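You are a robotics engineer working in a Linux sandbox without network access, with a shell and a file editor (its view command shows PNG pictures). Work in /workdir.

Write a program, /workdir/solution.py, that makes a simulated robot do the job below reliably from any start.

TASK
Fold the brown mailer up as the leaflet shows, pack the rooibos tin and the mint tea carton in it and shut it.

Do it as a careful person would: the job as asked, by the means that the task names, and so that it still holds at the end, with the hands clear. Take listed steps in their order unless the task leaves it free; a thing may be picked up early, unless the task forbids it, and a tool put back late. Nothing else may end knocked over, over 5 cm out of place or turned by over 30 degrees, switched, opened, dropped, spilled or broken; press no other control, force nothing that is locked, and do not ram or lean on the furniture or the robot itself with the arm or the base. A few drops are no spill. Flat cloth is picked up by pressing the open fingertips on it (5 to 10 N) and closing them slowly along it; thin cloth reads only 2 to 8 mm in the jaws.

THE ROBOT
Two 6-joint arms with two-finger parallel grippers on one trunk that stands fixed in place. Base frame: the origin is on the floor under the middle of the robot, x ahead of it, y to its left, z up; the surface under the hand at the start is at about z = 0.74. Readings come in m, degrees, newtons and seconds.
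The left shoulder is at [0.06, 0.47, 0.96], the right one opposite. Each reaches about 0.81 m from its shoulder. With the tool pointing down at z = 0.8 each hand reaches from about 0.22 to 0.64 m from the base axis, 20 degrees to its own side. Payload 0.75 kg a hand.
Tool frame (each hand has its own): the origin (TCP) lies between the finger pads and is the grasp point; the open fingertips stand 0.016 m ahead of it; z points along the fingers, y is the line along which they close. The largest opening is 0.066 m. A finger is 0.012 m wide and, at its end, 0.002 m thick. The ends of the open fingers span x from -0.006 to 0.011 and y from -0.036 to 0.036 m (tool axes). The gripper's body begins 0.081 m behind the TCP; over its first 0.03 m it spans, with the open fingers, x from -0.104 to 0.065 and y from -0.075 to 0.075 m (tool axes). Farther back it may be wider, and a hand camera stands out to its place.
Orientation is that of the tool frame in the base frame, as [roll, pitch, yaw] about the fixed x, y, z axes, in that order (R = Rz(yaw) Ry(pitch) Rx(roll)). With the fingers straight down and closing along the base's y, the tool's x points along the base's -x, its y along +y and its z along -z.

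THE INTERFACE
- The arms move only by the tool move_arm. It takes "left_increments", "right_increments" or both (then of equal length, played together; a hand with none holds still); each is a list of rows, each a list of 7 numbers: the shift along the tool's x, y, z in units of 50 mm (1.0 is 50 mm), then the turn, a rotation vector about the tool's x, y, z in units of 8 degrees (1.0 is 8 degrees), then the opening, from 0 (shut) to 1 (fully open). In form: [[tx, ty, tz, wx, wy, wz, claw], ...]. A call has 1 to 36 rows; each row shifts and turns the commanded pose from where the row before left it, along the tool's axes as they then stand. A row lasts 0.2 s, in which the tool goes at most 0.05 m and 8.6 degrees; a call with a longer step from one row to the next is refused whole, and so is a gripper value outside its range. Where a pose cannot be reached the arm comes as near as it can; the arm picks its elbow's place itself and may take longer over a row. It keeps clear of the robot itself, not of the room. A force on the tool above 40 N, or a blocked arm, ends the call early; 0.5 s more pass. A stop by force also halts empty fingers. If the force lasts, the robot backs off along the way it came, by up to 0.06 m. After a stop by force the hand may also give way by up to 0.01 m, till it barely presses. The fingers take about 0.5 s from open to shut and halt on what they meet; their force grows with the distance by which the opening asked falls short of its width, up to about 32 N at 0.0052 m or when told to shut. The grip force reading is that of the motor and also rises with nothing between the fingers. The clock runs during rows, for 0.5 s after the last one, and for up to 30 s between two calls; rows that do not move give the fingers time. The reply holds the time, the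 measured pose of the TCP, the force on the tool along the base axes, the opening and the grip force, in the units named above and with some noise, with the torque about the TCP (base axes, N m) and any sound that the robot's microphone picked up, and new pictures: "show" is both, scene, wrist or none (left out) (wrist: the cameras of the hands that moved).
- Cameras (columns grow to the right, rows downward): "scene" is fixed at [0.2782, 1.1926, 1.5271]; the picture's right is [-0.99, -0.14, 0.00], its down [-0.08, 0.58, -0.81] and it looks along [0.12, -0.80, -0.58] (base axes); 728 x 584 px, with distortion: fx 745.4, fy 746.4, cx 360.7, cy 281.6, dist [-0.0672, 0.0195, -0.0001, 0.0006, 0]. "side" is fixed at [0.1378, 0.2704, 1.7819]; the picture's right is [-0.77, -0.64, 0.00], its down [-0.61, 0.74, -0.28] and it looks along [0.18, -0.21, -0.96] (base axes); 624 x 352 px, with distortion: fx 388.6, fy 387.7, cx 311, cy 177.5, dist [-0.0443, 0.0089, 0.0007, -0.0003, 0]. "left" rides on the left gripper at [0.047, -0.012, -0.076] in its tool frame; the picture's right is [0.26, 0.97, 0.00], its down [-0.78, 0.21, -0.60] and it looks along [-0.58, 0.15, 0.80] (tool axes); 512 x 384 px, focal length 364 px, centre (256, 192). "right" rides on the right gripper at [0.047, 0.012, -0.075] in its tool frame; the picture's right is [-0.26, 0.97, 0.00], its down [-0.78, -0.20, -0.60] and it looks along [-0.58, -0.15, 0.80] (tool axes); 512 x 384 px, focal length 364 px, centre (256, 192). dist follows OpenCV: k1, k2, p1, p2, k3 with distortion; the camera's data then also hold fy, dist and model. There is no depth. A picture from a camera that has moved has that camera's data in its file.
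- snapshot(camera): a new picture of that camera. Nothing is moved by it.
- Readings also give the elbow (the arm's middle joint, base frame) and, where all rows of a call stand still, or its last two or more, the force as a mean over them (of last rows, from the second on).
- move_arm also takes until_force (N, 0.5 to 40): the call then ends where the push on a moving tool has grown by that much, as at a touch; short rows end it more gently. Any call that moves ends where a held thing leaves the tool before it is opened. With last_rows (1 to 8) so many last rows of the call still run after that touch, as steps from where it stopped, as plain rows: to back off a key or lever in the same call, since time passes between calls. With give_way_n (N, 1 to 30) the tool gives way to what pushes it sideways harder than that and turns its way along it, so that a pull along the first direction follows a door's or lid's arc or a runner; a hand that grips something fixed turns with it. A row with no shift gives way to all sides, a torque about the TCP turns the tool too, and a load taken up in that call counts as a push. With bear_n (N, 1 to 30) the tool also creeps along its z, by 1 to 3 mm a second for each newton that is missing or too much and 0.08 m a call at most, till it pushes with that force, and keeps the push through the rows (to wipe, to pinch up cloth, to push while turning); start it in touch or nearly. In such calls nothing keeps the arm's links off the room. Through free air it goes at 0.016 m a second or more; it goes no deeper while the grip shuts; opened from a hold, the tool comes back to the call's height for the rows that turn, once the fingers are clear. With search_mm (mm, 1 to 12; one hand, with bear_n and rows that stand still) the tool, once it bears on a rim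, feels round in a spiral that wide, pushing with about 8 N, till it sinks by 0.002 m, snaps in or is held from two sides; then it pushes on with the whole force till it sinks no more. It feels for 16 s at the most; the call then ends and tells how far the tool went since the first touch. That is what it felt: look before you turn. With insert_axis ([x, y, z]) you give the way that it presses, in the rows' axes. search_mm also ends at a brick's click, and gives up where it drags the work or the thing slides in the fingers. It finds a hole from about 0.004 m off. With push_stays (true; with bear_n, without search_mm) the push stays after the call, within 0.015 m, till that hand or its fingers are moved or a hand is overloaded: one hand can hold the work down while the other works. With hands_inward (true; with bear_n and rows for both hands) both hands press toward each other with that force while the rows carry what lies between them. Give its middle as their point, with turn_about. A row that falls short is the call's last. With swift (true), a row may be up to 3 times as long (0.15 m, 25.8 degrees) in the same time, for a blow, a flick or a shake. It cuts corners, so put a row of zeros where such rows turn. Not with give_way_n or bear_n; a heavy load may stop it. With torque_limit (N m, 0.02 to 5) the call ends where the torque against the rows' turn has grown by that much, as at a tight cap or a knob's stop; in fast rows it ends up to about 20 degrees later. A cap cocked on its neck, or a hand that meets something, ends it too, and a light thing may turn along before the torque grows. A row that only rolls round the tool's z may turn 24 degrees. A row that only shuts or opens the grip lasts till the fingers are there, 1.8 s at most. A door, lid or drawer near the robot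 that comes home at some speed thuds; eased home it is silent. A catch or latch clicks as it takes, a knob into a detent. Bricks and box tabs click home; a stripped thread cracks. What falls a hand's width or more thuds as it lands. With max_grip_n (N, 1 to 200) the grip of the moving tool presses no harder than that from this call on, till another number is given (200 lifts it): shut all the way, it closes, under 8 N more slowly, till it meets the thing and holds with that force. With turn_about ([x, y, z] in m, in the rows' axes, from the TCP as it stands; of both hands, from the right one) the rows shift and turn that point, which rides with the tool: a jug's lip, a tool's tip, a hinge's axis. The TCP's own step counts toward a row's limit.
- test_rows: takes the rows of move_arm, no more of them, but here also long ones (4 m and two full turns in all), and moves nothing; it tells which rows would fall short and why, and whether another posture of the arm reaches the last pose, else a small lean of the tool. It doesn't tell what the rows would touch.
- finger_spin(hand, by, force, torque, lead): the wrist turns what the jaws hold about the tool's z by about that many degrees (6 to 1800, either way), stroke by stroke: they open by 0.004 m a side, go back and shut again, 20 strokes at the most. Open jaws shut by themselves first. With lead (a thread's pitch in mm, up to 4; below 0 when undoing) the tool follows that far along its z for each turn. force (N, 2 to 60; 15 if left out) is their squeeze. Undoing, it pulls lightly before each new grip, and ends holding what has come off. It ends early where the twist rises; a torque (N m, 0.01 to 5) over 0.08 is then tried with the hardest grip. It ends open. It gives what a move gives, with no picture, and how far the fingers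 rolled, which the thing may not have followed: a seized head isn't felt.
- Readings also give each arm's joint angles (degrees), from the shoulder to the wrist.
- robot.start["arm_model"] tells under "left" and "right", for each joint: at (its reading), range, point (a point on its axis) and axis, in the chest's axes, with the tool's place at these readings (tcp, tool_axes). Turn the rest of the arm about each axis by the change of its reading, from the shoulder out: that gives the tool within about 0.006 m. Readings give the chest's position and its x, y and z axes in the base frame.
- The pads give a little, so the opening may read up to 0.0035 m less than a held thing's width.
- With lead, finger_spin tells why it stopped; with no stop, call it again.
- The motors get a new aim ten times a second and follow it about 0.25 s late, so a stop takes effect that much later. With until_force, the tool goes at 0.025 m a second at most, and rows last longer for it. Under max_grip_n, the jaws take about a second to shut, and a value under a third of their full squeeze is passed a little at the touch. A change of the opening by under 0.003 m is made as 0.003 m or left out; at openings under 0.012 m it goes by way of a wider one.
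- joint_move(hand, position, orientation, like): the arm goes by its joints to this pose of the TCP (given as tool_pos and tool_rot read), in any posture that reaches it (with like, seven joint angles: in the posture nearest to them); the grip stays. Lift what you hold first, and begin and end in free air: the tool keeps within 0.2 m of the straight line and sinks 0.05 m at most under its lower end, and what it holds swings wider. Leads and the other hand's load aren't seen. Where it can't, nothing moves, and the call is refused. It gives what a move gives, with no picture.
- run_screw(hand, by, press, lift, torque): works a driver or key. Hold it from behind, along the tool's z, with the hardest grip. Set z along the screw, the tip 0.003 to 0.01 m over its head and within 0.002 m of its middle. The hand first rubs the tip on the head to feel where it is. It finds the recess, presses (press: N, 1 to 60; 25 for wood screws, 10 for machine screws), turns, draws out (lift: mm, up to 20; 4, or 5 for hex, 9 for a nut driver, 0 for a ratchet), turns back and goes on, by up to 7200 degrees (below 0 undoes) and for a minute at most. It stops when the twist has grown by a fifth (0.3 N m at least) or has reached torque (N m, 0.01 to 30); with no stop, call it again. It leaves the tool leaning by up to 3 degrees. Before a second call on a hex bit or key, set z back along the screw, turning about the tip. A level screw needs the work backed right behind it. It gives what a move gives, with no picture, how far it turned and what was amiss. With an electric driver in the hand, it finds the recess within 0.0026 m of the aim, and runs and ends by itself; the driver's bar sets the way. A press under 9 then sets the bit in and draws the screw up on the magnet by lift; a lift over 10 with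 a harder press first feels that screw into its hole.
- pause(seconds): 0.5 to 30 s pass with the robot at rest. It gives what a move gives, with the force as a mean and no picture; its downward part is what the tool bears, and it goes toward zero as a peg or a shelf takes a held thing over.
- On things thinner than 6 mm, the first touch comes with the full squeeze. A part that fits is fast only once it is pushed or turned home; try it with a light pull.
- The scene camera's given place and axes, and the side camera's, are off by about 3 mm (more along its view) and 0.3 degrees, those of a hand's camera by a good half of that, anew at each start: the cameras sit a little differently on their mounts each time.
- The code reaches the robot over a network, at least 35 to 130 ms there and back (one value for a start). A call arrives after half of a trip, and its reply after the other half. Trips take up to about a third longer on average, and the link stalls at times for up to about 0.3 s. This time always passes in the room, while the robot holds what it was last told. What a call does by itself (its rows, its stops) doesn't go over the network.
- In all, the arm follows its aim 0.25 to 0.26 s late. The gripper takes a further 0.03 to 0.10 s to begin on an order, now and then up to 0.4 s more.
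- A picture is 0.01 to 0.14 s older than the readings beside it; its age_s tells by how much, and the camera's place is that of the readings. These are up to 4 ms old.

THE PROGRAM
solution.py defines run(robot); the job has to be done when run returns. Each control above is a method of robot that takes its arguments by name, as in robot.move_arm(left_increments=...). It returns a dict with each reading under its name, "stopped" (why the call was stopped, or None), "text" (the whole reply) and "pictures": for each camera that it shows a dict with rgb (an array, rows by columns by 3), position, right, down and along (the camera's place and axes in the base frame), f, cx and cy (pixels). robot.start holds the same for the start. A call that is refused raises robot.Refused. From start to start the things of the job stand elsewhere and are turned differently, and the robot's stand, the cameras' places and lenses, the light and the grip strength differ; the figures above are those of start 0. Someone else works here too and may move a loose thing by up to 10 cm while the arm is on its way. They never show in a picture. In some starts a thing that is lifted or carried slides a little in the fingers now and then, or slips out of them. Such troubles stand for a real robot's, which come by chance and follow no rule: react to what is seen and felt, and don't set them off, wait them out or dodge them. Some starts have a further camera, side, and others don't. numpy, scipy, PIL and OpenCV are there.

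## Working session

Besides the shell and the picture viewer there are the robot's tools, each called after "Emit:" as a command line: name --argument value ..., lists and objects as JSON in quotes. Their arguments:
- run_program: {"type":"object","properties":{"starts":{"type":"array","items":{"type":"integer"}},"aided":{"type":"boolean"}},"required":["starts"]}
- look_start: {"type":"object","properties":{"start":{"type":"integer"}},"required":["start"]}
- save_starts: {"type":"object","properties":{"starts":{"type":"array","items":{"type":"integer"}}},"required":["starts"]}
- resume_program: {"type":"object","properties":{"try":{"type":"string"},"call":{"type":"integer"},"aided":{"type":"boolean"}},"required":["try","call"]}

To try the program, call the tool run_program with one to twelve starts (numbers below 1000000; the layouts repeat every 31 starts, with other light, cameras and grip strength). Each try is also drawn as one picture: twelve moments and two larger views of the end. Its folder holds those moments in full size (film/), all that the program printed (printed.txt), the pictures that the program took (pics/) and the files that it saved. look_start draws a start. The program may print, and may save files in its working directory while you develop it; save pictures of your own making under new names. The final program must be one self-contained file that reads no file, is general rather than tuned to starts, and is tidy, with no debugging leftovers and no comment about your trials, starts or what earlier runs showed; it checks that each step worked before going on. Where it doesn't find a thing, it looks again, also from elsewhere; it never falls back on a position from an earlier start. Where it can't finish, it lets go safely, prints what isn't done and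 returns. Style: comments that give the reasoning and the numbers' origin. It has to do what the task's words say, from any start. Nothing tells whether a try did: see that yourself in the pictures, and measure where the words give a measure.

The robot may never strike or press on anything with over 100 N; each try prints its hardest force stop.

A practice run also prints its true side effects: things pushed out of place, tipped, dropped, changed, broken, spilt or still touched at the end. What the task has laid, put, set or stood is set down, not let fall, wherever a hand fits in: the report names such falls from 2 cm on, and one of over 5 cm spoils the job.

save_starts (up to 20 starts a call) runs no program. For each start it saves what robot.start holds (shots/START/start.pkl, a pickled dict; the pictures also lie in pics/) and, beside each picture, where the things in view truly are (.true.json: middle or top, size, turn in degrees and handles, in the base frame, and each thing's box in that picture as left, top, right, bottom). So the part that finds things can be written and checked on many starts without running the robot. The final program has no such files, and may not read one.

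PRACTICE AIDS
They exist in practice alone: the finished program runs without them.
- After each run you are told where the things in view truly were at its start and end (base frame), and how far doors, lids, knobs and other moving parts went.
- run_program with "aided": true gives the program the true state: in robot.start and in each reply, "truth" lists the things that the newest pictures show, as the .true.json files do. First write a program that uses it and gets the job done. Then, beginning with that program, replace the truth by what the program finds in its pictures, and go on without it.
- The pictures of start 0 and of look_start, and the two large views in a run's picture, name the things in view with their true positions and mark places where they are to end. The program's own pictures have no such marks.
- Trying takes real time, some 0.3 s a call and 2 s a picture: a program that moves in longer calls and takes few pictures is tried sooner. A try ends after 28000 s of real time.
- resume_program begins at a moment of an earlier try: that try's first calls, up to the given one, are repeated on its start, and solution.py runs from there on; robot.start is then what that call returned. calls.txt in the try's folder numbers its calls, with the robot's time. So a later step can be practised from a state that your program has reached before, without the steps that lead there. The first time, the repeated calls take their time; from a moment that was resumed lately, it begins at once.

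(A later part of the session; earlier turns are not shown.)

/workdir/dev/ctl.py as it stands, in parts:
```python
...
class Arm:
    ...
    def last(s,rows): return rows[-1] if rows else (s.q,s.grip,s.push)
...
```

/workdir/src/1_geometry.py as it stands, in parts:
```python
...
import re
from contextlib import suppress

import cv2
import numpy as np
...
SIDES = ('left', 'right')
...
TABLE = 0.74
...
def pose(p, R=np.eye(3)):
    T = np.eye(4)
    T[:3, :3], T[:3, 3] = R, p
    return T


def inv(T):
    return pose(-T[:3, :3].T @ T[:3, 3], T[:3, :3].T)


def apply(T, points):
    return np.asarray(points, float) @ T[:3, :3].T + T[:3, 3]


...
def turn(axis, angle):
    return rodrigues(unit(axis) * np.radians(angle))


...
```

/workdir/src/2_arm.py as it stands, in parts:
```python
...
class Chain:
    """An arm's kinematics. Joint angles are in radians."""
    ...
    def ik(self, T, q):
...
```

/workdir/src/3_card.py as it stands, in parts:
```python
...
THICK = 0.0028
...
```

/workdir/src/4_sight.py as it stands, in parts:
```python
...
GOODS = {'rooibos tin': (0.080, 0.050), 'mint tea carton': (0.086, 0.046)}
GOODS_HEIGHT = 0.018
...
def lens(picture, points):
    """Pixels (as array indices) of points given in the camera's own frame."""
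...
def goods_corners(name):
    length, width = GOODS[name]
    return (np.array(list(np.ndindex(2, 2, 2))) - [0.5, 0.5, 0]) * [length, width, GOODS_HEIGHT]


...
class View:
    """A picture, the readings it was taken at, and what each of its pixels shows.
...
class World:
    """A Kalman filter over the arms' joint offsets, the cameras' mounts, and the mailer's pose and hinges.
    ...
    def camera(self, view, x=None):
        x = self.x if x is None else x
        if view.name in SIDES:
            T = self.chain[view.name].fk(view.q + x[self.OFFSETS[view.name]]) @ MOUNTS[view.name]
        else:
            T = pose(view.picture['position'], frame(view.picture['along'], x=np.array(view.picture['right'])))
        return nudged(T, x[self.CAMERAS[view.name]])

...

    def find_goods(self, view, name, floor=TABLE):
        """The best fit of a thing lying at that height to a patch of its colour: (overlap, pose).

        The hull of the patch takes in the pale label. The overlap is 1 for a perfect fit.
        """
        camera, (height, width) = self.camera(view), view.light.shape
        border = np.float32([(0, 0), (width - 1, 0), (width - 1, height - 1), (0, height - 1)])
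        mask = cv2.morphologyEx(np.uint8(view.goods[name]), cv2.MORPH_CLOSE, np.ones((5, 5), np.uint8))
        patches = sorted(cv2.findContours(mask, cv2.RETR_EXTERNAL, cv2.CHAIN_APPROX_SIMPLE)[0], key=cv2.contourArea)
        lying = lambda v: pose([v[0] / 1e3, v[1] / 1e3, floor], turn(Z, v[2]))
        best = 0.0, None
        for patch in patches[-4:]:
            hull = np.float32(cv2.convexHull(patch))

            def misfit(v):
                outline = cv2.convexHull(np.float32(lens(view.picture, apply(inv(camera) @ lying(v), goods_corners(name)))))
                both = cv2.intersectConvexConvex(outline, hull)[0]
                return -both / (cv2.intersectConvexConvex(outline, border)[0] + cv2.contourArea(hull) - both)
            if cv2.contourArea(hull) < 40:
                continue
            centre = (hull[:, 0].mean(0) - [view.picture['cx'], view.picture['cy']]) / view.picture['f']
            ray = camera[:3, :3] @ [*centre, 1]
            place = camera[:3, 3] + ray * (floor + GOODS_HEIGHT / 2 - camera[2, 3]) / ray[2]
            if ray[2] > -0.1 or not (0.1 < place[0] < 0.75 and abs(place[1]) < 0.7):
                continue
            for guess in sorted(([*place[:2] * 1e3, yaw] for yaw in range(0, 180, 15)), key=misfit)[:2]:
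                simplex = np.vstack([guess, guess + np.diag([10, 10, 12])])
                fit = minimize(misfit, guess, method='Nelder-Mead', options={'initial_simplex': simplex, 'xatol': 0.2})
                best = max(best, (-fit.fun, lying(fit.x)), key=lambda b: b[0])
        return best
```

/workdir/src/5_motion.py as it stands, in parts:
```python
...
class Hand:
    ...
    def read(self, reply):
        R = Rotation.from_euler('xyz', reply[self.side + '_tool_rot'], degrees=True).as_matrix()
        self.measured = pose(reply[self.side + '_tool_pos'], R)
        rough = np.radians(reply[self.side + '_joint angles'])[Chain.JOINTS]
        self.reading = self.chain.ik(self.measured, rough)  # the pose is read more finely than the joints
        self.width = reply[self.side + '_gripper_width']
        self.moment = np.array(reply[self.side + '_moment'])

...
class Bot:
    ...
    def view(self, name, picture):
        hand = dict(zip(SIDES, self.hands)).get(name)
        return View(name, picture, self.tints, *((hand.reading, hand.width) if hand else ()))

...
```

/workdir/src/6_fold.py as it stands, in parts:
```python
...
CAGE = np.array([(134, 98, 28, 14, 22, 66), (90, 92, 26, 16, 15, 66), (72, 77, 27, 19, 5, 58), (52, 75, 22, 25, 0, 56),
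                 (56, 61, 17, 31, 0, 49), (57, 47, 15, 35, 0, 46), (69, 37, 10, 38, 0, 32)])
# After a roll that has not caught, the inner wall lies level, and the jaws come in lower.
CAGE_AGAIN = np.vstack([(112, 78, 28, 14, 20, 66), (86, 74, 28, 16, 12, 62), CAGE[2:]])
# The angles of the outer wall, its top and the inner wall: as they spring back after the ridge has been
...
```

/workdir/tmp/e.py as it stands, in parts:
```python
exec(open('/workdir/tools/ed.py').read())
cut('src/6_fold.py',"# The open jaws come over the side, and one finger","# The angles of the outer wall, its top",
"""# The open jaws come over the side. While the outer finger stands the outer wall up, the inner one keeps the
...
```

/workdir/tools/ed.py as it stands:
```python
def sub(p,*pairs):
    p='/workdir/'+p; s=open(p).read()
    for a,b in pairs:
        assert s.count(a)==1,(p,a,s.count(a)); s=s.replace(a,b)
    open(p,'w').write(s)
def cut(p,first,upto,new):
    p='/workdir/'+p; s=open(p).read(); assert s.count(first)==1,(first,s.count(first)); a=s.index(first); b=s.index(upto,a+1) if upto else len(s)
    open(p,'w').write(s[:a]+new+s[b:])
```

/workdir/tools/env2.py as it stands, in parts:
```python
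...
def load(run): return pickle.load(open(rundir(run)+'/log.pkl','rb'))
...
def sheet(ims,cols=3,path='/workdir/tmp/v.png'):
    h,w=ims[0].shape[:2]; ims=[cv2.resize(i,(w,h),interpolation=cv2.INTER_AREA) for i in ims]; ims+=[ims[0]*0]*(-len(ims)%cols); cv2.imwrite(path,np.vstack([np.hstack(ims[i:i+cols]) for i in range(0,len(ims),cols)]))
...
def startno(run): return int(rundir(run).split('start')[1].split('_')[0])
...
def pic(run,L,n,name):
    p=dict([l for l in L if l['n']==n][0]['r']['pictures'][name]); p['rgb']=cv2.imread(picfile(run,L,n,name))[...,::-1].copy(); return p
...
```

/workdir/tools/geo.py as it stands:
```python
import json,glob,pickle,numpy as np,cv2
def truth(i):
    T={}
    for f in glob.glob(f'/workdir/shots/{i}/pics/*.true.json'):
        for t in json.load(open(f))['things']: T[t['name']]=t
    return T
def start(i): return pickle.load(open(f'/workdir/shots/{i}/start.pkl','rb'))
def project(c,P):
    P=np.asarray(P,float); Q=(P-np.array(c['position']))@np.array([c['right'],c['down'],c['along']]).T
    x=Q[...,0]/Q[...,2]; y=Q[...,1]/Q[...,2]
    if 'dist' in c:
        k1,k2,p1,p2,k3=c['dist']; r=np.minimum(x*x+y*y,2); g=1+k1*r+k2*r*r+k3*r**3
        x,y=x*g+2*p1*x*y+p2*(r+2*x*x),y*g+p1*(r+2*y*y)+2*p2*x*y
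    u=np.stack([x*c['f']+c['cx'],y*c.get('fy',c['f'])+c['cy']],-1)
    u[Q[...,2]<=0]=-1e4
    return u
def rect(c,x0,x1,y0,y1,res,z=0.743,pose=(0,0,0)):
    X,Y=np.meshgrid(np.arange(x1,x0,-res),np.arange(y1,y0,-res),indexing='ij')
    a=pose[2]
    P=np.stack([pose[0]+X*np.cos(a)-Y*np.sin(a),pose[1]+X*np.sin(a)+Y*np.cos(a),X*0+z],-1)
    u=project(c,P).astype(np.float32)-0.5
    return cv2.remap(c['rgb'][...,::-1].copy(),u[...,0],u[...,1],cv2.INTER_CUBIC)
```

```bash
cd /workdir; cat tmp/t.py; cat tools/build.py; cat dev/hook.py; cat tools/dry2.py; cat tools/dryall.sh
```

```text
exec(open('/workdir/tools/env2.py').read())
class R: start=start(12); Refused=KeyError
b=Bot(R); W=b.world
W.expect({'front':88,'back':88,**{f'{s} {e} ear':95 for s in SIDES for e in('front','back')}})
def room(h,q,w,names):
    card=np.vstack([apply(T,CARD_POINTS[n]) for n,T in W.panels().items() if any(k in n for k in names)]); return distance_to_hand(card,h.side,h.true_pose(q),w)*1e3
h=b.left
for x,y,yaw in [(.372,0,0),(.358,0,0),(.382,0,0),(.37,.018,0),(.37,-.018,0),(.37,0,5),(.37,0,-5),(.358,.018,5),(.358,.018,-5),(.382,-.018,5),(.382,-.018,-5)]:
  W.expect_mailer(on_table(x,y,yaw),.001); out=''
  for way in (CAGE,CAGE_AGAIN):
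    try:
        o=h.other; T=on_floor(-0.005,0.042,tilt(-90,14,180)); o.q=o.plan().swing(T).q; o.opening=0
        h.q=h.plan().retire().q; p=h.plan().swing(cage(*way[0]),OPEN); p.steps=[]
        for t in quarters(0,6): k=blend(way,t); p.line(cage(*k),opening=k[-1]/1e3,step=.008)
        Q=np.degrees([s[0] for s in p.steps])
        out+=' | q5 %.0f jump %.0f room %.0f clr %.0f lid %.0f back %.0f'%(abs(Q[:,4]).min(),abs(np.diff(Q,axis=0)).max(),min(h.chain.room(s[0]) for s in p.steps),b.clearance([p])*1e3,min(room(h,q,w,('lid','wing','tuck')) for q,w,_ in p.steps),min(room(h,q,w,('back',)) for q,w,_ in p.steps))
    except Trouble as e: out+=' | '+str(e)
  print(x,y,yaw,out)
# build.py [final] [resume=RUN:CALL] [spy=func:rows,...] [until=text] [extra=file]
import sys,glob,pickle,base64
A=dict((a.split('=',1)+[''])[:2] for a in sys.argv[1:])
src=''.join(open(f).read() for f in sorted(glob.glob('/workdir/src/[1-8]_*.py')))
if 'final' not in A:
    st=arm=None
    if 'resume' in A:
        run,n=A['resume'].split(':'); R=sorted(glob.glob(f'/workdir/runs/{run}*'))[0]
        st=base64.b64encode([l for l in pickle.load(open(R+'/log.pkl','rb')) if l['n']==int(n)][0]['state']).decode()
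        arm=pickle.load(open(f"/workdir/shots/{int(R.split('start')[1].split('_')[0])%31}/start.pkl",'rb'))['arm_model']
    spy={k:int(v) for k,v in (x.split(':') for x in A.get('spy','').split(',') if x)}
    if 'tries' in A: src=src.replace('            for _ in range(5):\n                if not done():','            for _ in range(%s):\n                if not done():'%A['tries'])
    if 'extra' in A: src+='\n'+open(A['extra']).read()
    src+=open('/workdir/dev/hook.py').read()+f"STATE={st!r}\nARM={arm!r}\nSPY={spy!r}\nUNTIL={A.get('until')!r}\n"
compile(src,'solution.py','exec'); open('/workdir/solution.py','w').write(src)


# ===== development hook =====
import sys, pickle, inspect, traceback, time, base64, zlib
DEV=dict(n=0,log=[],last={},what='')
_TRUE={'front wall':'front','back wall':'back','lid':'lid','lid flap':'tuck','tuck flap':'tuck'}
for _s in SIDES: _TRUE.update({f'{_s} front ear':_s+' front ear',f'{_s} back ear':_s+' back ear',f'{_s} lid wing':_s+' wing',f'{_s} outer wall':_s+' outer',f'{_s} wall top':_s+' top',f'{_s} inner wall':_s+' inner'})
def _short(h): return h.replace('left ','L').replace('right ','R').replace('ront ','').replace('ack ','')
def _tag(): return [f.function for f in inspect.stack(0)[2:9] if f.function not in ('run','_run','attempt','<lambda>','<module>','<genexpr>','<listcomp>','call','_call','_one','snap','_attempt','_look') and not f.function.startswith('_')][:2]
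def _truth(r):
    T={t['name']:t for t in r.get('truth',[])}; m=T.get('brown mailer')
    return (None if m is None else (m['centre'][0]*1e3,m['centre'][1]*1e3,m['yaw']+90,m['tilt'])),{_TRUE[k[13:]]:t['now'] for k,t in T.items() if k[13:] in _TRUE and 'now' in t},T
def _changes(r):
    m,A,T=_truth(r); out=''; L=DEV['last']
    for n in GOODS:
        if n in T:
            p=(T[n]['centre'][0]*1e3,T[n]['centre'][1]*1e3,T[n]['centre'][2]*1e3-749,T[n]['yaw'])
            if n not in L or max(abs(np.subtract(p,L[n])))>3: out+=f' {n[:4]}(%.0f %.0f %.0f %.0f)'%p; L[n]=p
    if m and ('m' not in L or max(abs(np.subtract(m,L['m'])))>1.6): out+=' box(%.0f %.0f %.0f)'%m[:3]+(f' TILT{m[3]:.0f}' if m[3]>1 else ''); L['m']=m
    for h,a in A.items():
        if abs(a-L.get(h,0))>2: out+=f' {_short(h)}={a:.0f}'; L[h]=a
    return out
_call0=Bot.call
def _one(s,control,tag,kw):
    r=_call0(s,control,**kw); DEV['n']+=1
    if control!='snapshot':
        for h in s.hands: h.read(r)
    lean=dict(r); lean['pictures']={k:{a:b for a,b in p.items() if a!='rgb'} for k,p in r.get('pictures',{}).items()}
    DEV['log'].append(dict(n=DEV['n'],tag=tag,r=lean,control=control,x=s.world.x.copy(),kw={k:v for k,v in kw.items() if 'incr' not in k})); return r
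def _call(s,control,**kw):
    tag='<'.join(_tag()); rows={k:v for k,v in kw.items() if 'incr' in k}; spy=[k for f,k in SPY.items() if f in tag]
    n=len(next(iter(rows.values()))) if rows else 1; k=spy[0] if spy and rows else 36; heard=''
    for i in range(0,n,k):
        r=_one(s,control,tag,{**kw,**{a:v[i:i+k] for a,v in rows.items()},**({'show':'both'} if spy and rows else {})}); heard+=r.get('heard','')+' '; line=''
        for h in s.hands:
            if h.side+'_increments' in rows:
                e=h.now[:3,3]-h.from_base(h.true_pose(h.q))[:3,3]; line+=f' {h.side[0]} '+' '.join('%.0f'%v for v in h.now[:3,3]*1e3)+(' e '+' '.join('%.0f'%v for v in e*1e3) if .003<abs(e).max() and n<36 and i+k>=n else '')+f' w{h.width*1e3:.1f}'
            F=r.get(h.side+'_contact_force',[0])
            if np.linalg.norm(F)>(22 if spy else 29): line+=f' {h.side[0].upper()}F(%.0f %.0f %.0f)'%tuple(F)
        odd={a:v for a,v in r.items() if not a.startswith(('left_','right_','chest')) and a not in ('clock','text','pictures','truth','stopped','taken','stops so far') and 'allow a turn' not in a}
        c=_changes(r)
        if line or c or odd: print(f"#{DEV['n']} {tag}{line}"+(' |'+c if c else '')+(f' ODD {odd}'[:230] if odd else ''))
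        if r.get('stopped'):
            if i: r['stopped']=re.sub(r'row (\d+)',lambda m:f'row {int(m.group(1))+i}',r['stopped'])
            break
    r['heard']=heard; return r
Bot.call=_call
_wlook=World.look
def _look(s,views,hinges=(),rounds=8,guesses=()):
    before=(s.x.copy(),s.P.copy()); t=time.process_time(); ok=_wlook(s,views,hinges,rounds,guesses); m,A={},{}
    for l in DEV['log'][-len(views):]: a,b,_=_truth(l['r']); m=a or m; A.update(b)
    p=s.x[s.MAILER]*[1e3,1e3,57.3]
    if ok and 'survey' in _tag() and s.mismatch(views,s.x)<.03 and len(DEV['log'])<21: pass
    else: print(f"  look {'ok' if ok else 'FAILED'} {'+'.join(v.name[:2] for v in views)} mis {s.mismatch(views,s.x):.2f} {time.process_time()-t:.0f}s box(%.0f %.0f %.0f)"%tuple(p)+(' err(%.0f %.0f %.0f)'%tuple(p-m[:3]) if m else ''),*[f'{_short(h)}={s.angle(h):.0f}'+(f'/{A[h]:.0f}' if h in A else '') for h in HINGES if h in hinges or abs(s.angle(h)-A.get(h,s.angle(h)))>5])
    if DEV['log']: DEV['log'][-1].setdefault('looks',[]).append(dict(clear=np.packbits(s.clear),before=before,after=s.x.copy(),hinges=list(hinges),rounds=rounds,guesses=guesses,ok=ok,views=[(v.name,v.q,v.width,v.n) for v in views],tints=dict(DEV['bot'].tints)))
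    return ok
World.look=_look
_view0=Bot.view
def _view(s,name,picture): v=_view0(s,name,picture); v.n=DEV['n']; return v
Bot.view=_view
_HAND=('commanded','q','force','way','opening')
def _state(b): return dict(n=DEV['n'],what=DEV['what'],x=b.world.x.copy(),P=b.world.P.copy(),maps=(b.world.bare,b.world.clear),bot={k:v for k,v in b.__dict__.items() if k not in ('robot','world','hands','left','right','views','things')},hands=[{k:getattr(h,k) for k in _HAND} for h in b.hands],things=[{k:(v.side if k=='hand' and v else v) for k,v in t.__dict__.items() if k!='bot'} for t in b.things])
_attempt0=attempt
def attempt(bot,step,expected):
    print(f"== {DEV['what']} from #{DEV['n']} t={max([l['r'].get('clock',0) for l in DEV['log'][-6:]]+[0]):.0f}")
    if DEV['log']: DEV['log'][-1]['state']=zlib.compress(pickle.dumps(_state(bot)))
    _attempt0(bot,step,expected); sys.stdout.flush()
_stages0=stages
def stages(bot):
    DEV['bot']=bot; skip=None
    if STATE:
        S=pickle.loads(zlib.decompress(base64.b64decode(STATE))); DEV['n']=S['n']; skip=S['what']; bot.world.x,bot.world.P=S['x'],S['P']; bot.__dict__.update(S['bot']); bot.world.bare,bot.world.clear=S.get('maps') or (S['bot']['bare'],S['bot']['clear'])
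        for h,d in zip(bot.hands,S['hands']): h.__dict__.update(d)
        for t,d in zip(bot.things,S['things']): t.__dict__.update(d); t.hand=d['hand'] and bot.hands[SIDES.index(d['hand'])]
    for stage in _stages0(bot):
        if skip and stage[0]!=skip: continue
        skip=None; DEV['what']=stage[0]
        if UNTIL and UNTIL in stage[0]:
            if DEV['log']: DEV['log'][-1]['state']=zlib.compress(pickle.dumps(_state(bot)))
            print(f"== stop before {stage[0]} at #{DEV['n']}"); return
        yield stage
_run0=run
def run(robot):
    old=sys.stdout; sys.stdout=open('out.txt','w'); t=time.time()
    if STATE: robot.start.setdefault('arm_model',ARM); robot.start.setdefault('pictures',{})
    try: _run0(robot)
    except Exception as e: print('EXC',repr(e)[:200],[f'{f.name}:{f.lineno}' for f in traceback.extract_tb(e.__traceback__)][1:8])
    finally:
        print('real',time.strftime('%H:%M:%S',time.gmtime(t)),round(time.time()-t)); pickle.dump(DEV['log'],open('log.pkl','wb')); sys.stdout.close(); sys.stdout=old
# dry run of src against a perfect fake robot. usage: dry2.py starts [v]
exec(open('/workdir/tools/env2.py').read())
import inspect
VERB='v' in sys.argv; LIM=.014 if 'c' in sys.argv else .003; SW=np.full(MAP.shape[:2],1.); CUR={}
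def tag():
    return '/'.join(f'{f.function}:{f.lineno}' for f in inspect.stack()[2:5] if f.function not in ('run','attempt','<lambda>','<module>','frun'))
def frun(s,*plans,carrying=False,**kw):
    c=s.clearance(plans); t=tag()
    if c<-.002: raise Trouble(f'collide {t} {c*1e3:.0f}')
    CUR['time']+=.2*max(len(p.steps) for p in plans)+.7
    for p in plans:
        h=p.hand; Q=np.degrees([x[0] for x in p.steps]); jump=np.abs(np.diff(np.vstack([np.degrees(h.q),Q]),axis=0)).max(); room=min(h.chain.room(x[0]) for x in p.steps)
        card=min(s.room_to_card(h,q,w,True) for q,w,_ in p.steps) if VERB else 1
        if not any(k in t for k in ('take','carry','set_down','park','locate','move:','draw_out')):
            for q,w,_ in p.steps:
                P=apply(h.true_pose(q),hand_points(h.side,w)); np.minimum.at(SW,cells(P),P[:,2]-TABLE)
        h.commands(p.steps); h.reading=h.q.copy(); h.width=max(h.opening,.008); h.measured=h.chain.fk(h.q); h.moment=np.zeros(3)
        P=[apply(h.true_pose(q),hand_points(h.side,w)) for q,w,_ in p.steps]; pl=min(map(distance_to_plate,P)); tb=min(x[:BODY_POINTS,2].min() for x in P)-TABLE
        J=np.degrees([np.minimum(x[0]-h.chain.limits[:,0],h.chain.limits[:,1]-x[0]) for x in p.steps]).min(0).argmin()
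        if VERB or c<LIM or jump>16 or room<LIM*700: print(f'plate {pl*1e3:.0f} table {tb*1e3:.0f} j{J}','   ',t,h.side[0],len(p.steps),'q',*Q[-1].round().astype(int),'|q5| %.0f jump %.0f room %.0f clr %.0f card %.0f'%(np.abs(Q[:,4]).min(),jump,room,c*1e3,min(card,1)*1e3))
    return 2
Bot.run=frun; Bot.snap=lambda s,c:[]
def flook(s,*o,cameras=None): s.world.expect(o[0] if o else {}); CUR['pics']+=3
Bot.look=flook; Thing.follow=lambda s,v:None; check_grip=lambda *a:None
Thing.sight=lambda s,views,floor=TABLE: s.pose if s.pose is not None else CUR[s.name]
_find=World.find_blank; World.find_blank=lambda s,v:_find(s,v) if v else None
_look=World.look; World.look=lambda s,v,*a:True if not v else _look(s,v,*a)
_survey=survey
def survey(bot):
    try: _survey(bot)
    except Trouble as e:
        if 'clearly' not in str(e): raise
    bot.world.map_table([bot.view(n,p) for n,p in bot.robot.start['pictures'].items()])
    for t,h in zip(bot.things,bot.hands): t.hand=h; t.pose=CUR[t.name]
    if not VERB: bot.world.bare=cv2.morphologyEx(np.uint8(bot.world.bare),cv2.MORPH_CLOSE,np.ones((3,3)))>0
_sd=Thing.set_down
def sd(s,T): _sd(s,T); CUR[s.name]=s.pose; print('  ',s.name,'->',s.pose[:2,3].round(3),round(np.degrees(np.arctan2(s.pose[1,0],s.pose[0,0])))) if s.bot.world.angle('back')<10 else 0
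Thing.set_down=sd
_do=Thing.draw_out
def do(s): _do(s); CUR[s.name]=s.pose; print('  ',s.name,'drawn')
Thing.draw_out=do
if len(sys.argv)>1:
  for k in eval(sys.argv[1]):
    T=truth(k); print('start',k); CUR.update(time=0,pics=0)
    for n in GOODS: CUR[n]=on_table(*T[n]['centre'][:2],T[n]['yaw'])
    class R: start=start(k); Refused=KeyError
    run(R); print('   time',round(CUR['time']),'pics',CUR['pics'],flush=True)
  np.save('/workdir/tmp/swept.npy',SW)
cd /workdir; export OPENBLAS_NUM_THREADS=1
(python3 tools/dry2.py "range(0,16)" > tmp/d1.txt 2>&1 &  python3 tools/dry2.py "range(16,31)" > tmp/d2.txt 2>&1; wait); cat tmp/d1.txt tmp/d2.txt | cut -c1-150 | uniq | tr '\n' '~' | sed 's/~   time[^~]*//g; s/~done[^~]*/ OK/g; s/~   rooibos tin/ tin/g; s/~   mint tea carton/ mint/g' | tr '~' '\n'
```

```bash
cd /workdir; cat tools/env2.py; cat tools/s.sh; cat tools/rolls.py; cat tools/pries.py; cat tools/f.py; cat tools/lk.py; ls runs | tail -15
```

```text
import sys,glob,pickle,time; sys.path.insert(0,'/workdir/tools')
for f in sorted(glob.glob('/workdir/src/[1-8]_*.py')): exec(compile(open(f).read(),f,'exec'))
from geo import truth,start
np.set_printoptions(precision=3,suppress=True,linewidth=200)
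def load(run): return pickle.load(open(rundir(run)+'/log.pkl','rb'))
def mkviews(W,r,tints,names=None):
    return [View(n,p,tints,*((W.chain[n].ik(read_pose(r,n),np.radians(r[n+'_joint angles'])[Chain.JOINTS]),r[n+'_gripper_width']) if n in SIDES else ())) for n,p in r['pictures'].items() if names is None or n in names]
TRUE={'front wall':'front','back wall':'back','lid':'lid','lid flap':'tuck','tuck flap':'tuck'}
for _s in SIDES: TRUE.update({f'{_s} front ear':_s+' front ear',f'{_s} back ear':_s+' back ear',f'{_s} lid wing':_s+' wing',f'{_s} outer wall':_s+' outer',f'{_s} wall top':_s+' top',f'{_s} inner wall':_s+' inner'})
def true_angles(r): return {TRUE[t['name'][13:]]:t['now'] for t in r.get('truth',[]) if 'now' in t and t['name'][13:] in TRUE}
def true_pose(r):
    m={t['name']:t for t in r.get('truth',[])}.get('brown mailer')
    return None if m is None else np.array([*m['centre'][:2],np.radians(m['yaw']+90)])
def overlay(W,v,zoom=1.,x=None,gamma=.8):
    im=cv2.resize((255*(v.picture['rgb'][...,::-1]/255.)**gamma).astype(np.uint8),None,fx=zoom,fy=zoom,interpolation=cv2.INTER_CUBIC)
    P,k,u,n=W.edges(v,W.x if x is None else x); e,ok=v.find_edges(u,n,3)
    for p,g in zip(u,ok&(abs(e)<1.3)): cv2.circle(im,tuple(np.int32(((p+.5)*zoom-.5)*8)),8,(0,255,0) if g else (0,0,255),-1,cv2.LINE_AA,3)
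    return im
def sheet(ims,cols=3,path='/workdir/tmp/v.png'):
    h,w=ims[0].shape[:2]; ims=[cv2.resize(i,(w,h),interpolation=cv2.INTER_AREA) for i in ims]; ims+=[ims[0]*0]*(-len(ims)%cols); cv2.imwrite(path,np.vstack([np.hstack(ims[i:i+cols]) for i in range(0,len(ims),cols)]))
def rundir(run): return sorted(glob.glob(f'/workdir/runs/{run}*'))[0]
def startno(run): return int(rundir(run).split('start')[1].split('_')[0])
def picfile(run,L,n,name):
    F=sorted(glob.glob(rundir(run)+f'/pics/*_{name}.png'),key=lambda f:int(f.split('/')[-1].split('_')[0])); N=[l['n'] for l in L if name in l['r']['pictures']]
    return F[N.index(n)-len(N)] if n else F[0]
def pic(run,L,n,name):
    p=dict([l for l in L if l['n']==n][0]['r']['pictures'][name]); p['rgb']=cv2.imread(picfile(run,L,n,name))[...,::-1].copy(); return p
def getlook(run,n,k=0,L=None):
    """world (state before), views, look record"""
    L=L or load(run); l=[l for l in L if l['n']>=n and 'looks' in l][0]; lk=l['looks'][k]
    W=World(start(startno(run)%31)); W.x,W.P=lk['before'][0].copy(),lk['before'][1].copy()
    if 'clear' in lk: W.clear=np.unpackbits(lk['clear'])[:W.clear.size].reshape(W.clear.shape)>0
    V=[View(name,pic(run,L,m,name),dict(lk['tints']),q,w) for name,q,w,m in lk['views']]
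    A={}
    for e in L:
        if l['n']-len(V)<e['n']<=l['n']: A.update(true_angles(e['r']))
    lk['true']=A; lk['n']=l['n']; return W,V,lk
# s.sh RUNPREFIX [grep-pattern] : short summaries
for R in /workdir/runs/$1*; do echo "## $(basename $R)"; grep -E "${2:-^==|trouble|done|EXC|ODD|FAILED|real}" $R/out.txt | cut -c1-${3:-170}; done
# rolls.py RUNPREFIX : one line per roll: (w, top/inner, TCP z) after each call
exec(open('/workdir/tools/env2.py').read())
for R in sorted(sum((glob.glob(f'/workdir/runs/{a}*') for a in sys.argv[1:]),[])):
    run=R.split('/')[-1]; line=None; A={}
    for t in open(R+'/out.txt'):
        for k,v in re.findall(r'\b([LR](?:top|inner|bear|fear))=(-?\d+)(?:/(-?\d+))?',t) and [(k,b or a) for k,a,b in re.findall(r'\b([LR](?:top|inner|bear|fear))=(-?\d+)(?:/(-?\d+))?',t) if b or 'look' not in t]: A[k]=v
        if t.startswith('==') and line: print(line); line=None
        if t.startswith('== roll'): s=t.split()[3][0]; line=f"{run[:3]}/{run[9:]} {s} #{t.split('#')[1].split()[0]}:"; S=s.upper(); last=''
        if line and t.startswith('#') and 'stand_side' in t and re.search(r'outer=9',t): line+=f" ridge {A.get(S+'top')}/{A.get(S+'inner')};"
        m=line and 'roll_side' in t and re.search(rf' {s} (-?\d+) (-?\d+) (-?\d+)( e \S+ \S+ \S+)? w([\d.]+)',t)
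        if m and float(m[5])!=35 and int(m[3])<100:
            ears=max(int(A.get(S+'bear',0)),int(A.get(S+'fear',0))); now=f"{A.get(S+'top')}/{A.get(S+'inner')}"
            if now!=last or 'click' in t: line+=f" z{m[3]} w{float(m[5]):.0f} {now}"+(f' e{ears}' if ears>100 else '')+' CLICK'*t.count('click')+','
            last=now
        if line and 'trouble' in t: line+=' TROUBLE '+t[9:30]
    if line: print(line)
exec(open('/workdir/tools/env2.py').read())
for R in sorted(sum((glob.glob(f'/workdir/runs/{a}*') for a in sys.argv[1:]),[])):
    run=R.split('/')[-1]; L=load(run); W=World(start(startno(run)%31)); out=[]
    for i,l in enumerate(L):
        if l['tag'].startswith('pry') and not L[i-1]['tag'].startswith('pry'):
            wing='wing' in l['tag']; j=i
            while L[j+1]['tag'].startswith('pry'): j+=1
            A=true_angles(L[j]['r']); P=[e for e in L[:i] if 'clock' in e['r']][-1]['r']; r=l['r']; W.x=l['x']
            side=max(SIDES,key=lambda s:np.linalg.norm(np.subtract(r[s+'_tool_pos'],P[s+'_tool_pos'])) if not wing else s=='left')
            def tip(r):
                ch=W.chain[side]; q=ch.ik(pose(r[side+'_tool_pos'],Rotation.from_euler('xyz',r[side+'_tool_rot'],degrees=True).as_matrix()),np.radians(r[side+'_joint angles'])[Chain.JOINTS])
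                return apply(sided(side,inv(W.mailer())@ch.fk(q+W.x[W.OFFSETS[side]])),pad(1 if wing else -1))*1e3
            res=A.get(side+' wing',np.nan) if wing else A.get(side+' inner',np.nan)+A.get(side+' top',np.nan)
            p=tip(r); F=np.subtract(r[side+'_contact_force'],0)*[1,sign(side),1]; m0,m1=true_pose(P),true_pose(L[j]['r']); d=(m1-m0)*[1e3,1e3*sign(side),57*sign(side)] if m0 is not None and m1 is not None else [np.nan]*3
            print(run[:3],run[9:].rjust(2),l['n'],'wing' if wing else side[0]+'sid','res %3.0f'%res,'tip %.0f %.1f %.1f'%(p[0],p[1]-(141.3 if wing else 228.6),p[2]),'F %.0f %.0f %.0f'%tuple(F),'w%.1f'%(r[side+'_gripper_width']*1e3),'box moved %.0f %.0f %.1f'%tuple(d))
import pickle,sys,glob
L=pickle.load(open(sorted(glob.glob(f'/workdir/runs/{sys.argv[1]}*'))[0]+'/log.pkl','rb'))
for l in L:
    r=l['r']
    if int(sys.argv[2])<=l['n']<=int(sys.argv[3]) and 'clock' in r: print(l['n'],r['clock'],*[f"{s[0]} {[round(v*1e3) for v in r[s+'_tool_pos']]} F{[round(v) for v in r[s+'_contact_force']]} M{r[s+'_moment']}" for s in ('left','right') if len(sys.argv)<5 or s[0] in sys.argv[4]],(r['stopped'] or '')[:60])
# lk.py RUN CALL [k] : overlay of the look's result
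exec(open('/workdir/tools/env2.py').read())
W,V,lk=getlook(sys.argv[1],int(sys.argv[2]),int(sys.argv[3]) if len(sys.argv)>3 else 0)
print(lk['n'],lk['hinges'],{h:(round(W.angle(h)),round(np.degrees(lk['after'][W.slot(h)])),lk['true'].get(h)) for h in HINGES if abs(np.degrees(lk['after'][W.slot(h)])-lk['true'].get(h,999))>4 and (h in lk['true'] or h in lk['hinges'])})
sheet([overlay(W,v,1.25,lk['after']) for v in V],2)
082_start2
083_start12
083_start26
083_start30
083_start7
084_start12
085_start0
085_start1
085_start10
085_start3
085_start4
085_start6
085_start8
085_start9
086_start6
```

```bash
cd /workdir; export OPENBLAS_NUM_THREADS=1; python3 - <<'E'
exec(open('tools/ed.py').read())
sub('src/6_fold.py',("np.vstack([(112, 78, 28, 14, 20, 66), (86, 74, 28, 16, 12, 62), CAGE[2:]])","np.vstack([(112, 77, 26, 15, 16, 66), (86, 74, 27, 16, 12, 62), CAGE[2:]])"))
E
python3 tmp/t.py; python3 tools/pries.py 085 083 082
```

```text
0.372 0 0  | q5 11 jump 15 room 22 clr 6 lid 8 back 6 | q5 11 jump 15 room 24 clr 6 lid 8 back 6
0.358 0 0  | q5 9 jump 17 room 22 clr 6 lid 8 back 6 | q5 9 jump 17 room 25 clr 6 lid 8 back 6
0.382 0 0  | q5 12 jump 13 room 22 clr 6 lid 8 back 6 | q5 12 jump 13 room 24 clr 6 lid 8 back 6
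0.37 0.018 0  | q5 9 jump 17 room 15 clr 6 lid 8 back 6 | q5 9 jump 17 room 16 clr 6 lid 8 back 6
0.37 -0.018 0  | q5 12 jump 13 room 28 clr 6 lid 8 back 6 | q5 12 jump 13 room 32 clr 6 lid 8 back 6
0.37 0 5  | q5 9 jump 14 room 34 clr 6 lid 8 back 6 | q5 9 jump 14 room 35 clr 6 lid 8 back 6
0.37 0 -5  | q5 12 jump 13 room 14 clr 6 lid 8 back 6 | q5 12 jump 13 room 13 clr 6 lid 8 back 6
0.358 0.018 5  | q5 7 jump 19 room 27 clr 6 lid 8 back 6 | q5 7 jump 19 room 33 clr 6 lid 8 back 6
0.358 0.018 -5  | q5 10 jump 16 room 8 clr 6 lid 8 back 6 | q5 10 jump 16 room 6 clr 6 lid 8 back 6
0.382 -0.018 5  | q5 12 jump 11 room 32 clr 6 lid 8 back 6 | q5 12 jump 11 room 32 clr 6 lid 8 back 6
0.382 -0.018 -5  | q5 15 jump 10 room 19 clr 6 lid 8 back 6 | q5 15 jump 10 room 19 clr 6 lid 8 back 6
082  2 198 rsid res  17 tip -14 0.2 -0.8 F -13 23 9 w66.2 box moved 1 -2 -0.0
082  2 226 lsid res  23 tip -14 -1.9 -0.1 F -10 17 11 w65.9 box moved 0 -1 0.0
083 12 58 wing res  23 tip 184 -4.6 0.1 F -17 21 7 w65.9 box moved 1 0 -1.0
083 12 185 rsid res  20 tip -10 -3.0 -0.5 F -7 13 10 w65.9 box moved 0 -2 -1.0
083 12 211 lsid res  21 tip -12 -2.1 -0.3 F -11 19 9 w65.9 box moved 0 -2 0.0
083 26 64 wing res  27 tip 185 -2.0 -1.4 F -18 22 6 w66.0 box moved 1 2 -1.0
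083 26 193 rsid res  17 tip -9 -1.5 -0.4 F -6 15 15 w66.0 box moved 0 -2 -0.0
083 26 219 lsid res  23 tip -12 -2.6 -0.8 F -8 17 10 w66.0 box moved 0 -1 0.0
083  7 72 wing res  25 tip 185 -3.8 -1.8 F -15 18 8 w65.9 box moved 0 1 0.0
083  7 189 rsid res  16 tip -12 -1.3 0.2 F -11 19 13 w65.9 box moved 0 -2 -1.0
083  7 213 lsid res  21 tip -12 -3.5 -0.8 F -9 16 10 w65.9 box moved 0 -2 0.0
085  0 54 wing res   4 tip 188 -1.1 -0.9 F -18 21 8 w65.9 box moved 1 1 -1.0
085  0 70 wing res  26 tip 188 -2.0 -1.4 F 3 4 12 w65.9 box moved 1 1 -1.0
085  0 209 rsid res  21 tip -13 -2.8 0.6 F -12 19 11 w65.9 box moved 0 -2 -0.0
085  0 234 lsid res  -2 tip -10 -1.8 0.2 F -8 12 5 w65.9 box moved 0 0 0.0
085  0 238 lsid res  -0 tip -10 -0.6 0.3 F -9 13 4 w65.9 box moved 0 -1 0.0
085  0 242 lsid res  -1 tip -10 -0.4 0.3 F -7 12 4 w65.9 box moved 0 0 0.0
085  0 254 lsid res  -1 tip -10 -1.7 0.8 F -7 12 3 w65.9 box moved 0 -1 0.0
085  0 258 lsid res  -0 tip -9 -0.6 0.5 F -7 13 3 w65.9 box moved 0 -1 -1.0
085  0 262 lsid res  18 tip -11 -0.4 0.2 F -5 9 6 w65.9 box moved 0 -1 0.0
085  1 64 wing res  27 tip 187 -3.6 -1.7 F -16 22 6 w66.0 box moved 2 1 -1.0
085  1 186 rsid res  20 tip -15 0.6 -0.5 F -12 22 14 w66.0 box moved 0 -2 -1.0
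085  1 213 lsid res  20 tip -16 -0.0 -0.7 F -10 17 8 w66.0 box moved 0 -1 0.0
085 10 69 wing res  26 tip 186 -4.3 -0.3 F -15 20 6 w65.9 box moved 0 0 -2.0
085 10 196 rsid res  15 tip -10 -1.6 -0.6 F -10 17 10 w65.9 box moved 0 -1 -1.0
085  4 54 wing res  26 tip 185 -4.4 -1.3 F -15 20 7 w66.1 box moved 1 1 -1.0
085  4 171 rsid res  15 tip -11 -2.4 -0.4 F -11 18 13 w66.1 box moved 0 -1 -0.0
085  4 196 lsid res  20 tip -12 -2.1 -0.6 F -5 15 13 w66.1 box moved -1 -1 0.0
085  6 69 wing res   2 tip 186 -2.8 0.3 F -13 19 7 w66.0 box moved 2 1 -1.0
085  6 95 wing res  27 tip 187 -2.8 0.7 F -18 22 11 w66.0 box moved 1 1 -1.0
085  6 214 rsid res  13 tip -13 -3.4 -0.5 F -8 13 5 w66.0 box moved -1 -2 -0.0
085  8 64 wing res  24 tip 185 -3.1 -0.9 F -16 21 9 w66.0 box moved 1 0 -1.0
085  8 181 rsid res  13 tip -13 -2.6 -0.5 F -9 15 6 w66.0 box moved 0 -2 -1.0
085  8 221 lsid res  23 tip -13 -3.1 -0.4 F -10 19 16 w66.0 box moved 0 -3 0.0
085  9 69 wing res  27 tip 186 -2.6 -0.1 F -15 21 8 w66.0 box moved 0 0 -1.0
085  9 196 rsid res  15 tip -11 -2.0 -1.1 F -13 19 12 w66.0 box moved 1 -2 -1.0
085  9 237 lsid res  25 tip -13 -3.0 -0.5 F -6 15 5 w66.0 box moved 0 -2 0.0
```

```bash
cd /workdir; export OPENBLAS_NUM_THREADS=1; cat > tmp/g.py <<'E'
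exec(open('/workdir/tools/env2.py').read())
def views(run,tags):
    L=load(run); W=World(start(startno(run)%31)); last=None; tints={}
    for l in L:
        if 'clock' in l['r']: last=l['r']
        for lk in l.get('looks',[]): tints=lk['tints']
        if l['control']=='snapshot' and l['tag'].split('<')[0] in tags:
            s=l['kw']['camera']; W.x=l['x']
            q=w=None
            if s in SIDES:
                q=W.chain[s].ik(pose(last[s+'_tool_pos'],Rotation.from_euler('xyz',last[s+'_tool_rot'],degrees=True).as_matrix()),np.radians(last[s+'_joint angles'])[Chain.JOINTS]); w=last[s+'_gripper_width']
            yield l,W,View(s,pic(run,L,l['n'],s),dict(tints),q,w),{t['name']:t for t in l['r'].get('truth',[])}
if __name__=='__main__' and len(sys.argv)>1:
  ims=[]
  for R in sorted(sum((glob.glob(f'/workdir/runs/{a}*') for a in sys.argv[2:]),[])):
    run=R.split('/')[-1]
    for l,W,v,T in views(run,sys.argv[1].split(',')):
        out=''
        for n in GOODS:
            if n not in T: continue
            c=T[n]['centre']; o,P=W.find_goods(v,n,TABLE+THICK if c[2]>.751 else TABLE)
            if np.linalg.norm(W.camera(v)[:2,3]-c[:2])>.15: continue
            out+=f' {n[:4]} {o:.2f}'+('' if P is None else ' err %.1f %.1f %.0f'%(*(P[:2,3]-c[:2])*1e3,(np.degrees(np.arctan2(P[1,0],P[0,0]))-T[n]['yaw']+90)%180-90))
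        print(run,l['n'],v.name[0],out)
        im=v.picture['rgb'][...,::-1].copy(); m=im.copy(); m[v.goods['mint tea carton']]=(0,255,0); m[v.goods['rooibos tin']]=(0,0,255)
        if v.name=='right': ims+=[im,m]
  sheet([cv2.resize(i,None,fx=.7,fy=.7) for i in ims[:12]],4)
E
python3 tmp/g.py pack 085 083 082
```

```text
082_start2 268 l  rooi 0.97 err 0.3 3.0 1
082_start2 284 r  rooi 0.88 err -2.5 6.0 2 mint 0.84 err 1.2 5.5 -0
083_start7 245 l  rooi 0.96 err -3.1 -2.6 -0
083_start7 261 r  rooi 0.86 err -0.3 0.7 -6 mint 0.86 err -3.5 0.5 -0
085_start1 246 l  rooi 0.58 err -5.4 -0.8 1
085_start1 262 r  rooi 0.85 err -8.2 1.5 1 mint 0.44 err -4.2 6.4 -10
085_start4 228 l  rooi 0.97 err -0.8 -2.7 1
085_start4 244 r  rooi 0.87 err 2.3 0.1 -6 mint 0.45 err -1.8 0.8 -3
085_start8 290 l  rooi 0.97 err 3.5 -0.8 0
085_start8 306 r  rooi 0.88 err 1.1 2.3 0 mint 0.25 err -40.9 -5.6 5
085_start8 327 r  rooi 0.39 err 3.9 -20.3 -9 mint 0.83 err 2.1 0.9 -0
085_start9 300 l  rooi 0.96 err 2.9 -2.2 1
085_start9 316 r  rooi 0.86 err 5.6 -0.1 -6 mint 0.21 err 3.7 -9.2 -16
```

View /workdir/tmp/v.png

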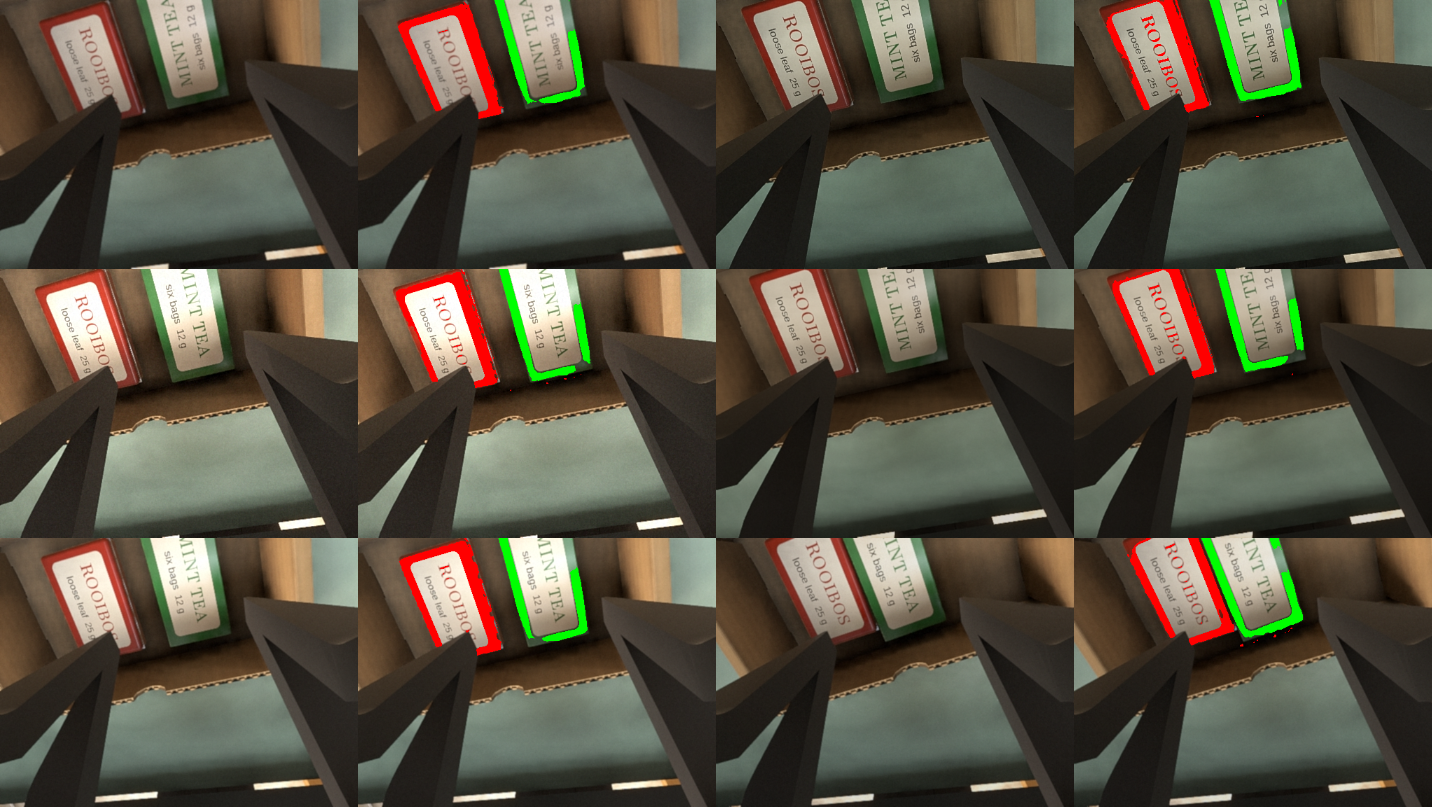

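```bash
cd /workdir; export OPENBLAS_NUM_THREADS=1; python3 - <<'E'
exec(open('tools/ed.py').read())
sub('src/1_geometry.py',("from contextlib import suppress\n","from contextlib import suppress\nfrom itertools import combinations\n"))
cut('src/4_sight.py','    def find_goods(self','@@END@@','') if False else None
s=open('src/4_sight.py').read(); i=s.index('    def find_goods(self')
s=s[:i]+'''    def find_goods(self, view, name, floor=TABLE):
        """The best fit of a thing lying at that height to patches of its colour: (overlap, pose).

        The colour shows as a rim round a pale label, and glare may break it up. So the hulls of all sets
        of the largest patches are tried. The overlap is 1 for a perfect fit.
        """
        camera, (height, width) = self.camera(view), view.light.shape
        border = np.float32([(0, 0), (width - 1, 0), (width - 1, height - 1), (0, height - 1)])
        mask = cv2.morphologyEx(np.uint8(view.goods[name]), cv2.MORPH_CLOSE, np.ones((5, 5), np.uint8))
        patches = sorted(cv2.findContours(mask, cv2.RETR_EXTERNAL, cv2.CHAIN_APPROX_SIMPLE)[0], key=cv2.contourArea)
        patches = [patch for patch in patches[-4:] if cv2.contourArea(patch) > 15]
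        lying = lambda v: pose([v[0] / 1e3, v[1] / 1e3, floor], turn(Z, v[2]))
        best, to_camera, corners = (0.0, None), inv(camera), goods_corners(name)
        for group in (group for n in range(1, 5) for group in combinations(patches, n)):
            hull = np.float32(cv2.convexHull(np.vstack(group)))

            def misfit(v):
                outline = cv2.convexHull(np.float32(lens(view.picture, apply(to_camera @ lying(v), corners))))
                both = cv2.intersectConvexConvex(outline, hull)[0]
                return -both / (cv2.intersectConvexConvex(outline, border)[0] + cv2.contourArea(hull) - both)
            centre = (hull[:, 0].mean(0) - [view.picture['cx'], view.picture['cy']]) / view.picture['f']
            ray = camera[:3, :3] @ [*centre, 1]
            place = camera[:3, 3] + ray * (floor + GOODS_HEIGHT / 2 - camera[2, 3]) / ray[2]
            if cv2.contourArea(hull) < 40 or ray[2] > -0.1 or not (0.1 < place[0] < 0.75 and abs(place[1]) < 0.7):
                continue
            for guess in sorted(([*place[:2] * 1e3, yaw] for yaw in range(0, 180, 15)), key=misfit)[:2]:
                simplex = np.vstack([guess, guess + np.diag([10, 10, 12])])
                fit = minimize(misfit, guess, method='Nelder-Mead', options={'initial_simplex': simplex, 'xatol': 0.2})
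                best = max(best, (-fit.fun, lying(fit.x)), key=lambda b: b[0])
        return best
'''
open('src/4_sight.py','w').write(s)
E
time python3 tmp/g.py pack 085 083 082; python3 tmp/g.py locate 085 083 082 | awk '{printf "%s ; ", $0} NR%2==0{print ""}' | sed 's/_start/\//g; s/  / /g' | cut -c1-200
```

```text
082_start2 268 l  rooi 0.97 err 0.3 3.0 1
082_start2 284 r  rooi 0.88 err -2.5 6.0 2 mint 0.84 err 1.2 5.5 -0
083_start7 245 l  rooi 0.96 err -3.1 -2.6 -0
083_start7 261 r  rooi 0.86 err -0.3 0.7 -6 mint 0.98 err -3.4 0.5 -0
085_start1 246 l  rooi 0.94 err -5.3 -0.8 1
085_start1 262 r  rooi 0.85 err -8.2 1.5 1 mint 0.83 err -4.5 1.4 -1
085_start4 228 l  rooi 0.97 err -0.8 -2.7 1
085_start4 244 r  rooi 0.87 err 2.3 0.1 -6 mint 0.83 err -1.2 -0.1 -1
085_start8 290 l  rooi 0.97 err 3.5 -0.8 0
085_start8 306 r  rooi 0.88 err 1.1 2.3 0 mint 0.84 err 3.4 1.1 -1
085_start8 327 r  rooi 0.89 err 3.6 1.6 -3 mint 0.98 err 2.3 0.9 -0
085_start9 300 l  rooi 0.96 err 2.9 -2.2 1
085_start9 316 r  rooi 0.86 err 5.6 -0.1 -6 mint 0.81 err 3.8 -0.1 -2
082/2 259 l rooi 0.97 err -1.4 3.8 0 ; 082/2 275 r mint 0.98 err 2.2 5.5 0 ; 
083/12 28 l rooi 0.94 err 0.1 -3.5 0 ; 083/12 31 l rooi 0.98 err -0.0 -2.3 -0 ; 
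083/12 33 l rooi 0.98 err 0.1 -2.3 -0 ; 083/26 28 l rooi 0.97 err 0.5 0.5 -0 ; 
083/26 30 l rooi 0.97 err 0.3 0.7 -0 ; 083/30 28 l rooi 0.97 err -1.6 -1.9 0 ; 
083/30 30 l rooi 0.97 err -1.7 -1.8 -0 ; 083/7 28 l rooi 0.97 err -1.7 -1.1 -0 ; 
083/7 30 l rooi 0.97 err -1.5 -1.3 -0 ; 083/7 43 r mint 0.97 err -4.1 0.6 -1 ; 
083/7 45 r mint 0.97 err -3.9 0.8 -1 ; 083/7 48 r mint 0.97 err -3.8 0.6 -0 ; 
083/7 236 l rooi 0.97 err -0.9 -0.9 -1 ; 083/7 252 r mint 0.98 err -3.9 0.3 -0 ; 
085/0 28 r mint 0.98 err 1.1 2.6 1 ; 085/0 30 r mint 0.98 err 1.0 2.8 1 ; 
085/1 28 l rooi 0.97 err -5.1 -0.7 0 ; 085/1 30 l rooi 0.97 err -5.1 -0.8 0 ; 
085/1 237 l rooi 0.96 err -4.9 -1.2 -0 ; 085/1 253 r mint 0.98 err -5.0 0.8 -0 ; 
085/10 28 l rooi 0.98 err 1.9 -1.6 0 ; 085/10 30 l rooi 0.98 err 1.8 -1.7 0 ; 
085/10 43 r mint 0.98 err 2.5 -0.3 -0 ; 085/10 45 r mint 0.98 err 2.5 -0.2 -0 ; 
085/3 28 l rooi 0.98 err 3.8 -1.7 -0 ; 085/3 30 l rooi 0.97 err 4.1 -1.7 0 ; 
085/4 28 l rooi 0.96 err 0.4 -3.9 0 ; 085/4 30 l rooi 0.96 err 0.2 -4.0 0 ; 
085/4 219 l rooi 0.96 err 1.3 -2.9 -0 ; 085/4 235 r mint 0.98 err -0.8 -0.8 -0 ; 
085/6 28 l rooi 0.98 err -6.1 -0.8 0 ; 085/6 30 l rooi 0.98 err -6.4 -1.0 0 ; 
085/6 43 r mint 0.98 err -6.2 0.6 -0 ; 085/6 45 r mint 0.99 err -5.9 0.6 -0 ; 
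085/8 28 r mint 0.98 err 2.0 1.0 -0 ; 085/8 30 r mint 0.98 err 1.9 1.0 -0 ; 
085/8 278 l rooi 0.97 err 2.3 -0.2 0 ; 085/8 281 l rooi 0.97 err 2.8 -0.1 0 ; 
085/8 297 r mint 0.98 err 1.6 1.4 0 ; 085/8 317 r rooi 0.78 err -0.6 3.1 4 mint 0.96 err 2.0 1.7 -1 ; 
085/8 319 r rooi 0.92 err 0.5 2.7 2 mint 0.96 err 1.3 1.3 -0 ; 085/9 28 l rooi 0.97 err 2.0 0.3 0 ; 
085/9 30 l rooi 0.97 err 1.9 0.4 0 ; 085/9 43 r mint 0.98 err 1.7 0.6 -0 ; 
085/9 45 r mint 0.98 err 1.8 0.5 -0 ; 085/9 291 l rooi 0.96 err 1.2 0.5 -0 ; 
085/9 307 r mint 0.98 err 3.0 0.9 -0 ; 085/9 327 r rooi 0.08 err 45.5 -136.4 28 mint 0.16 err -68.6 -22.1 -14 ; 
real	0m1.708s
user	0m1.589s
sys	0m0.100s
```

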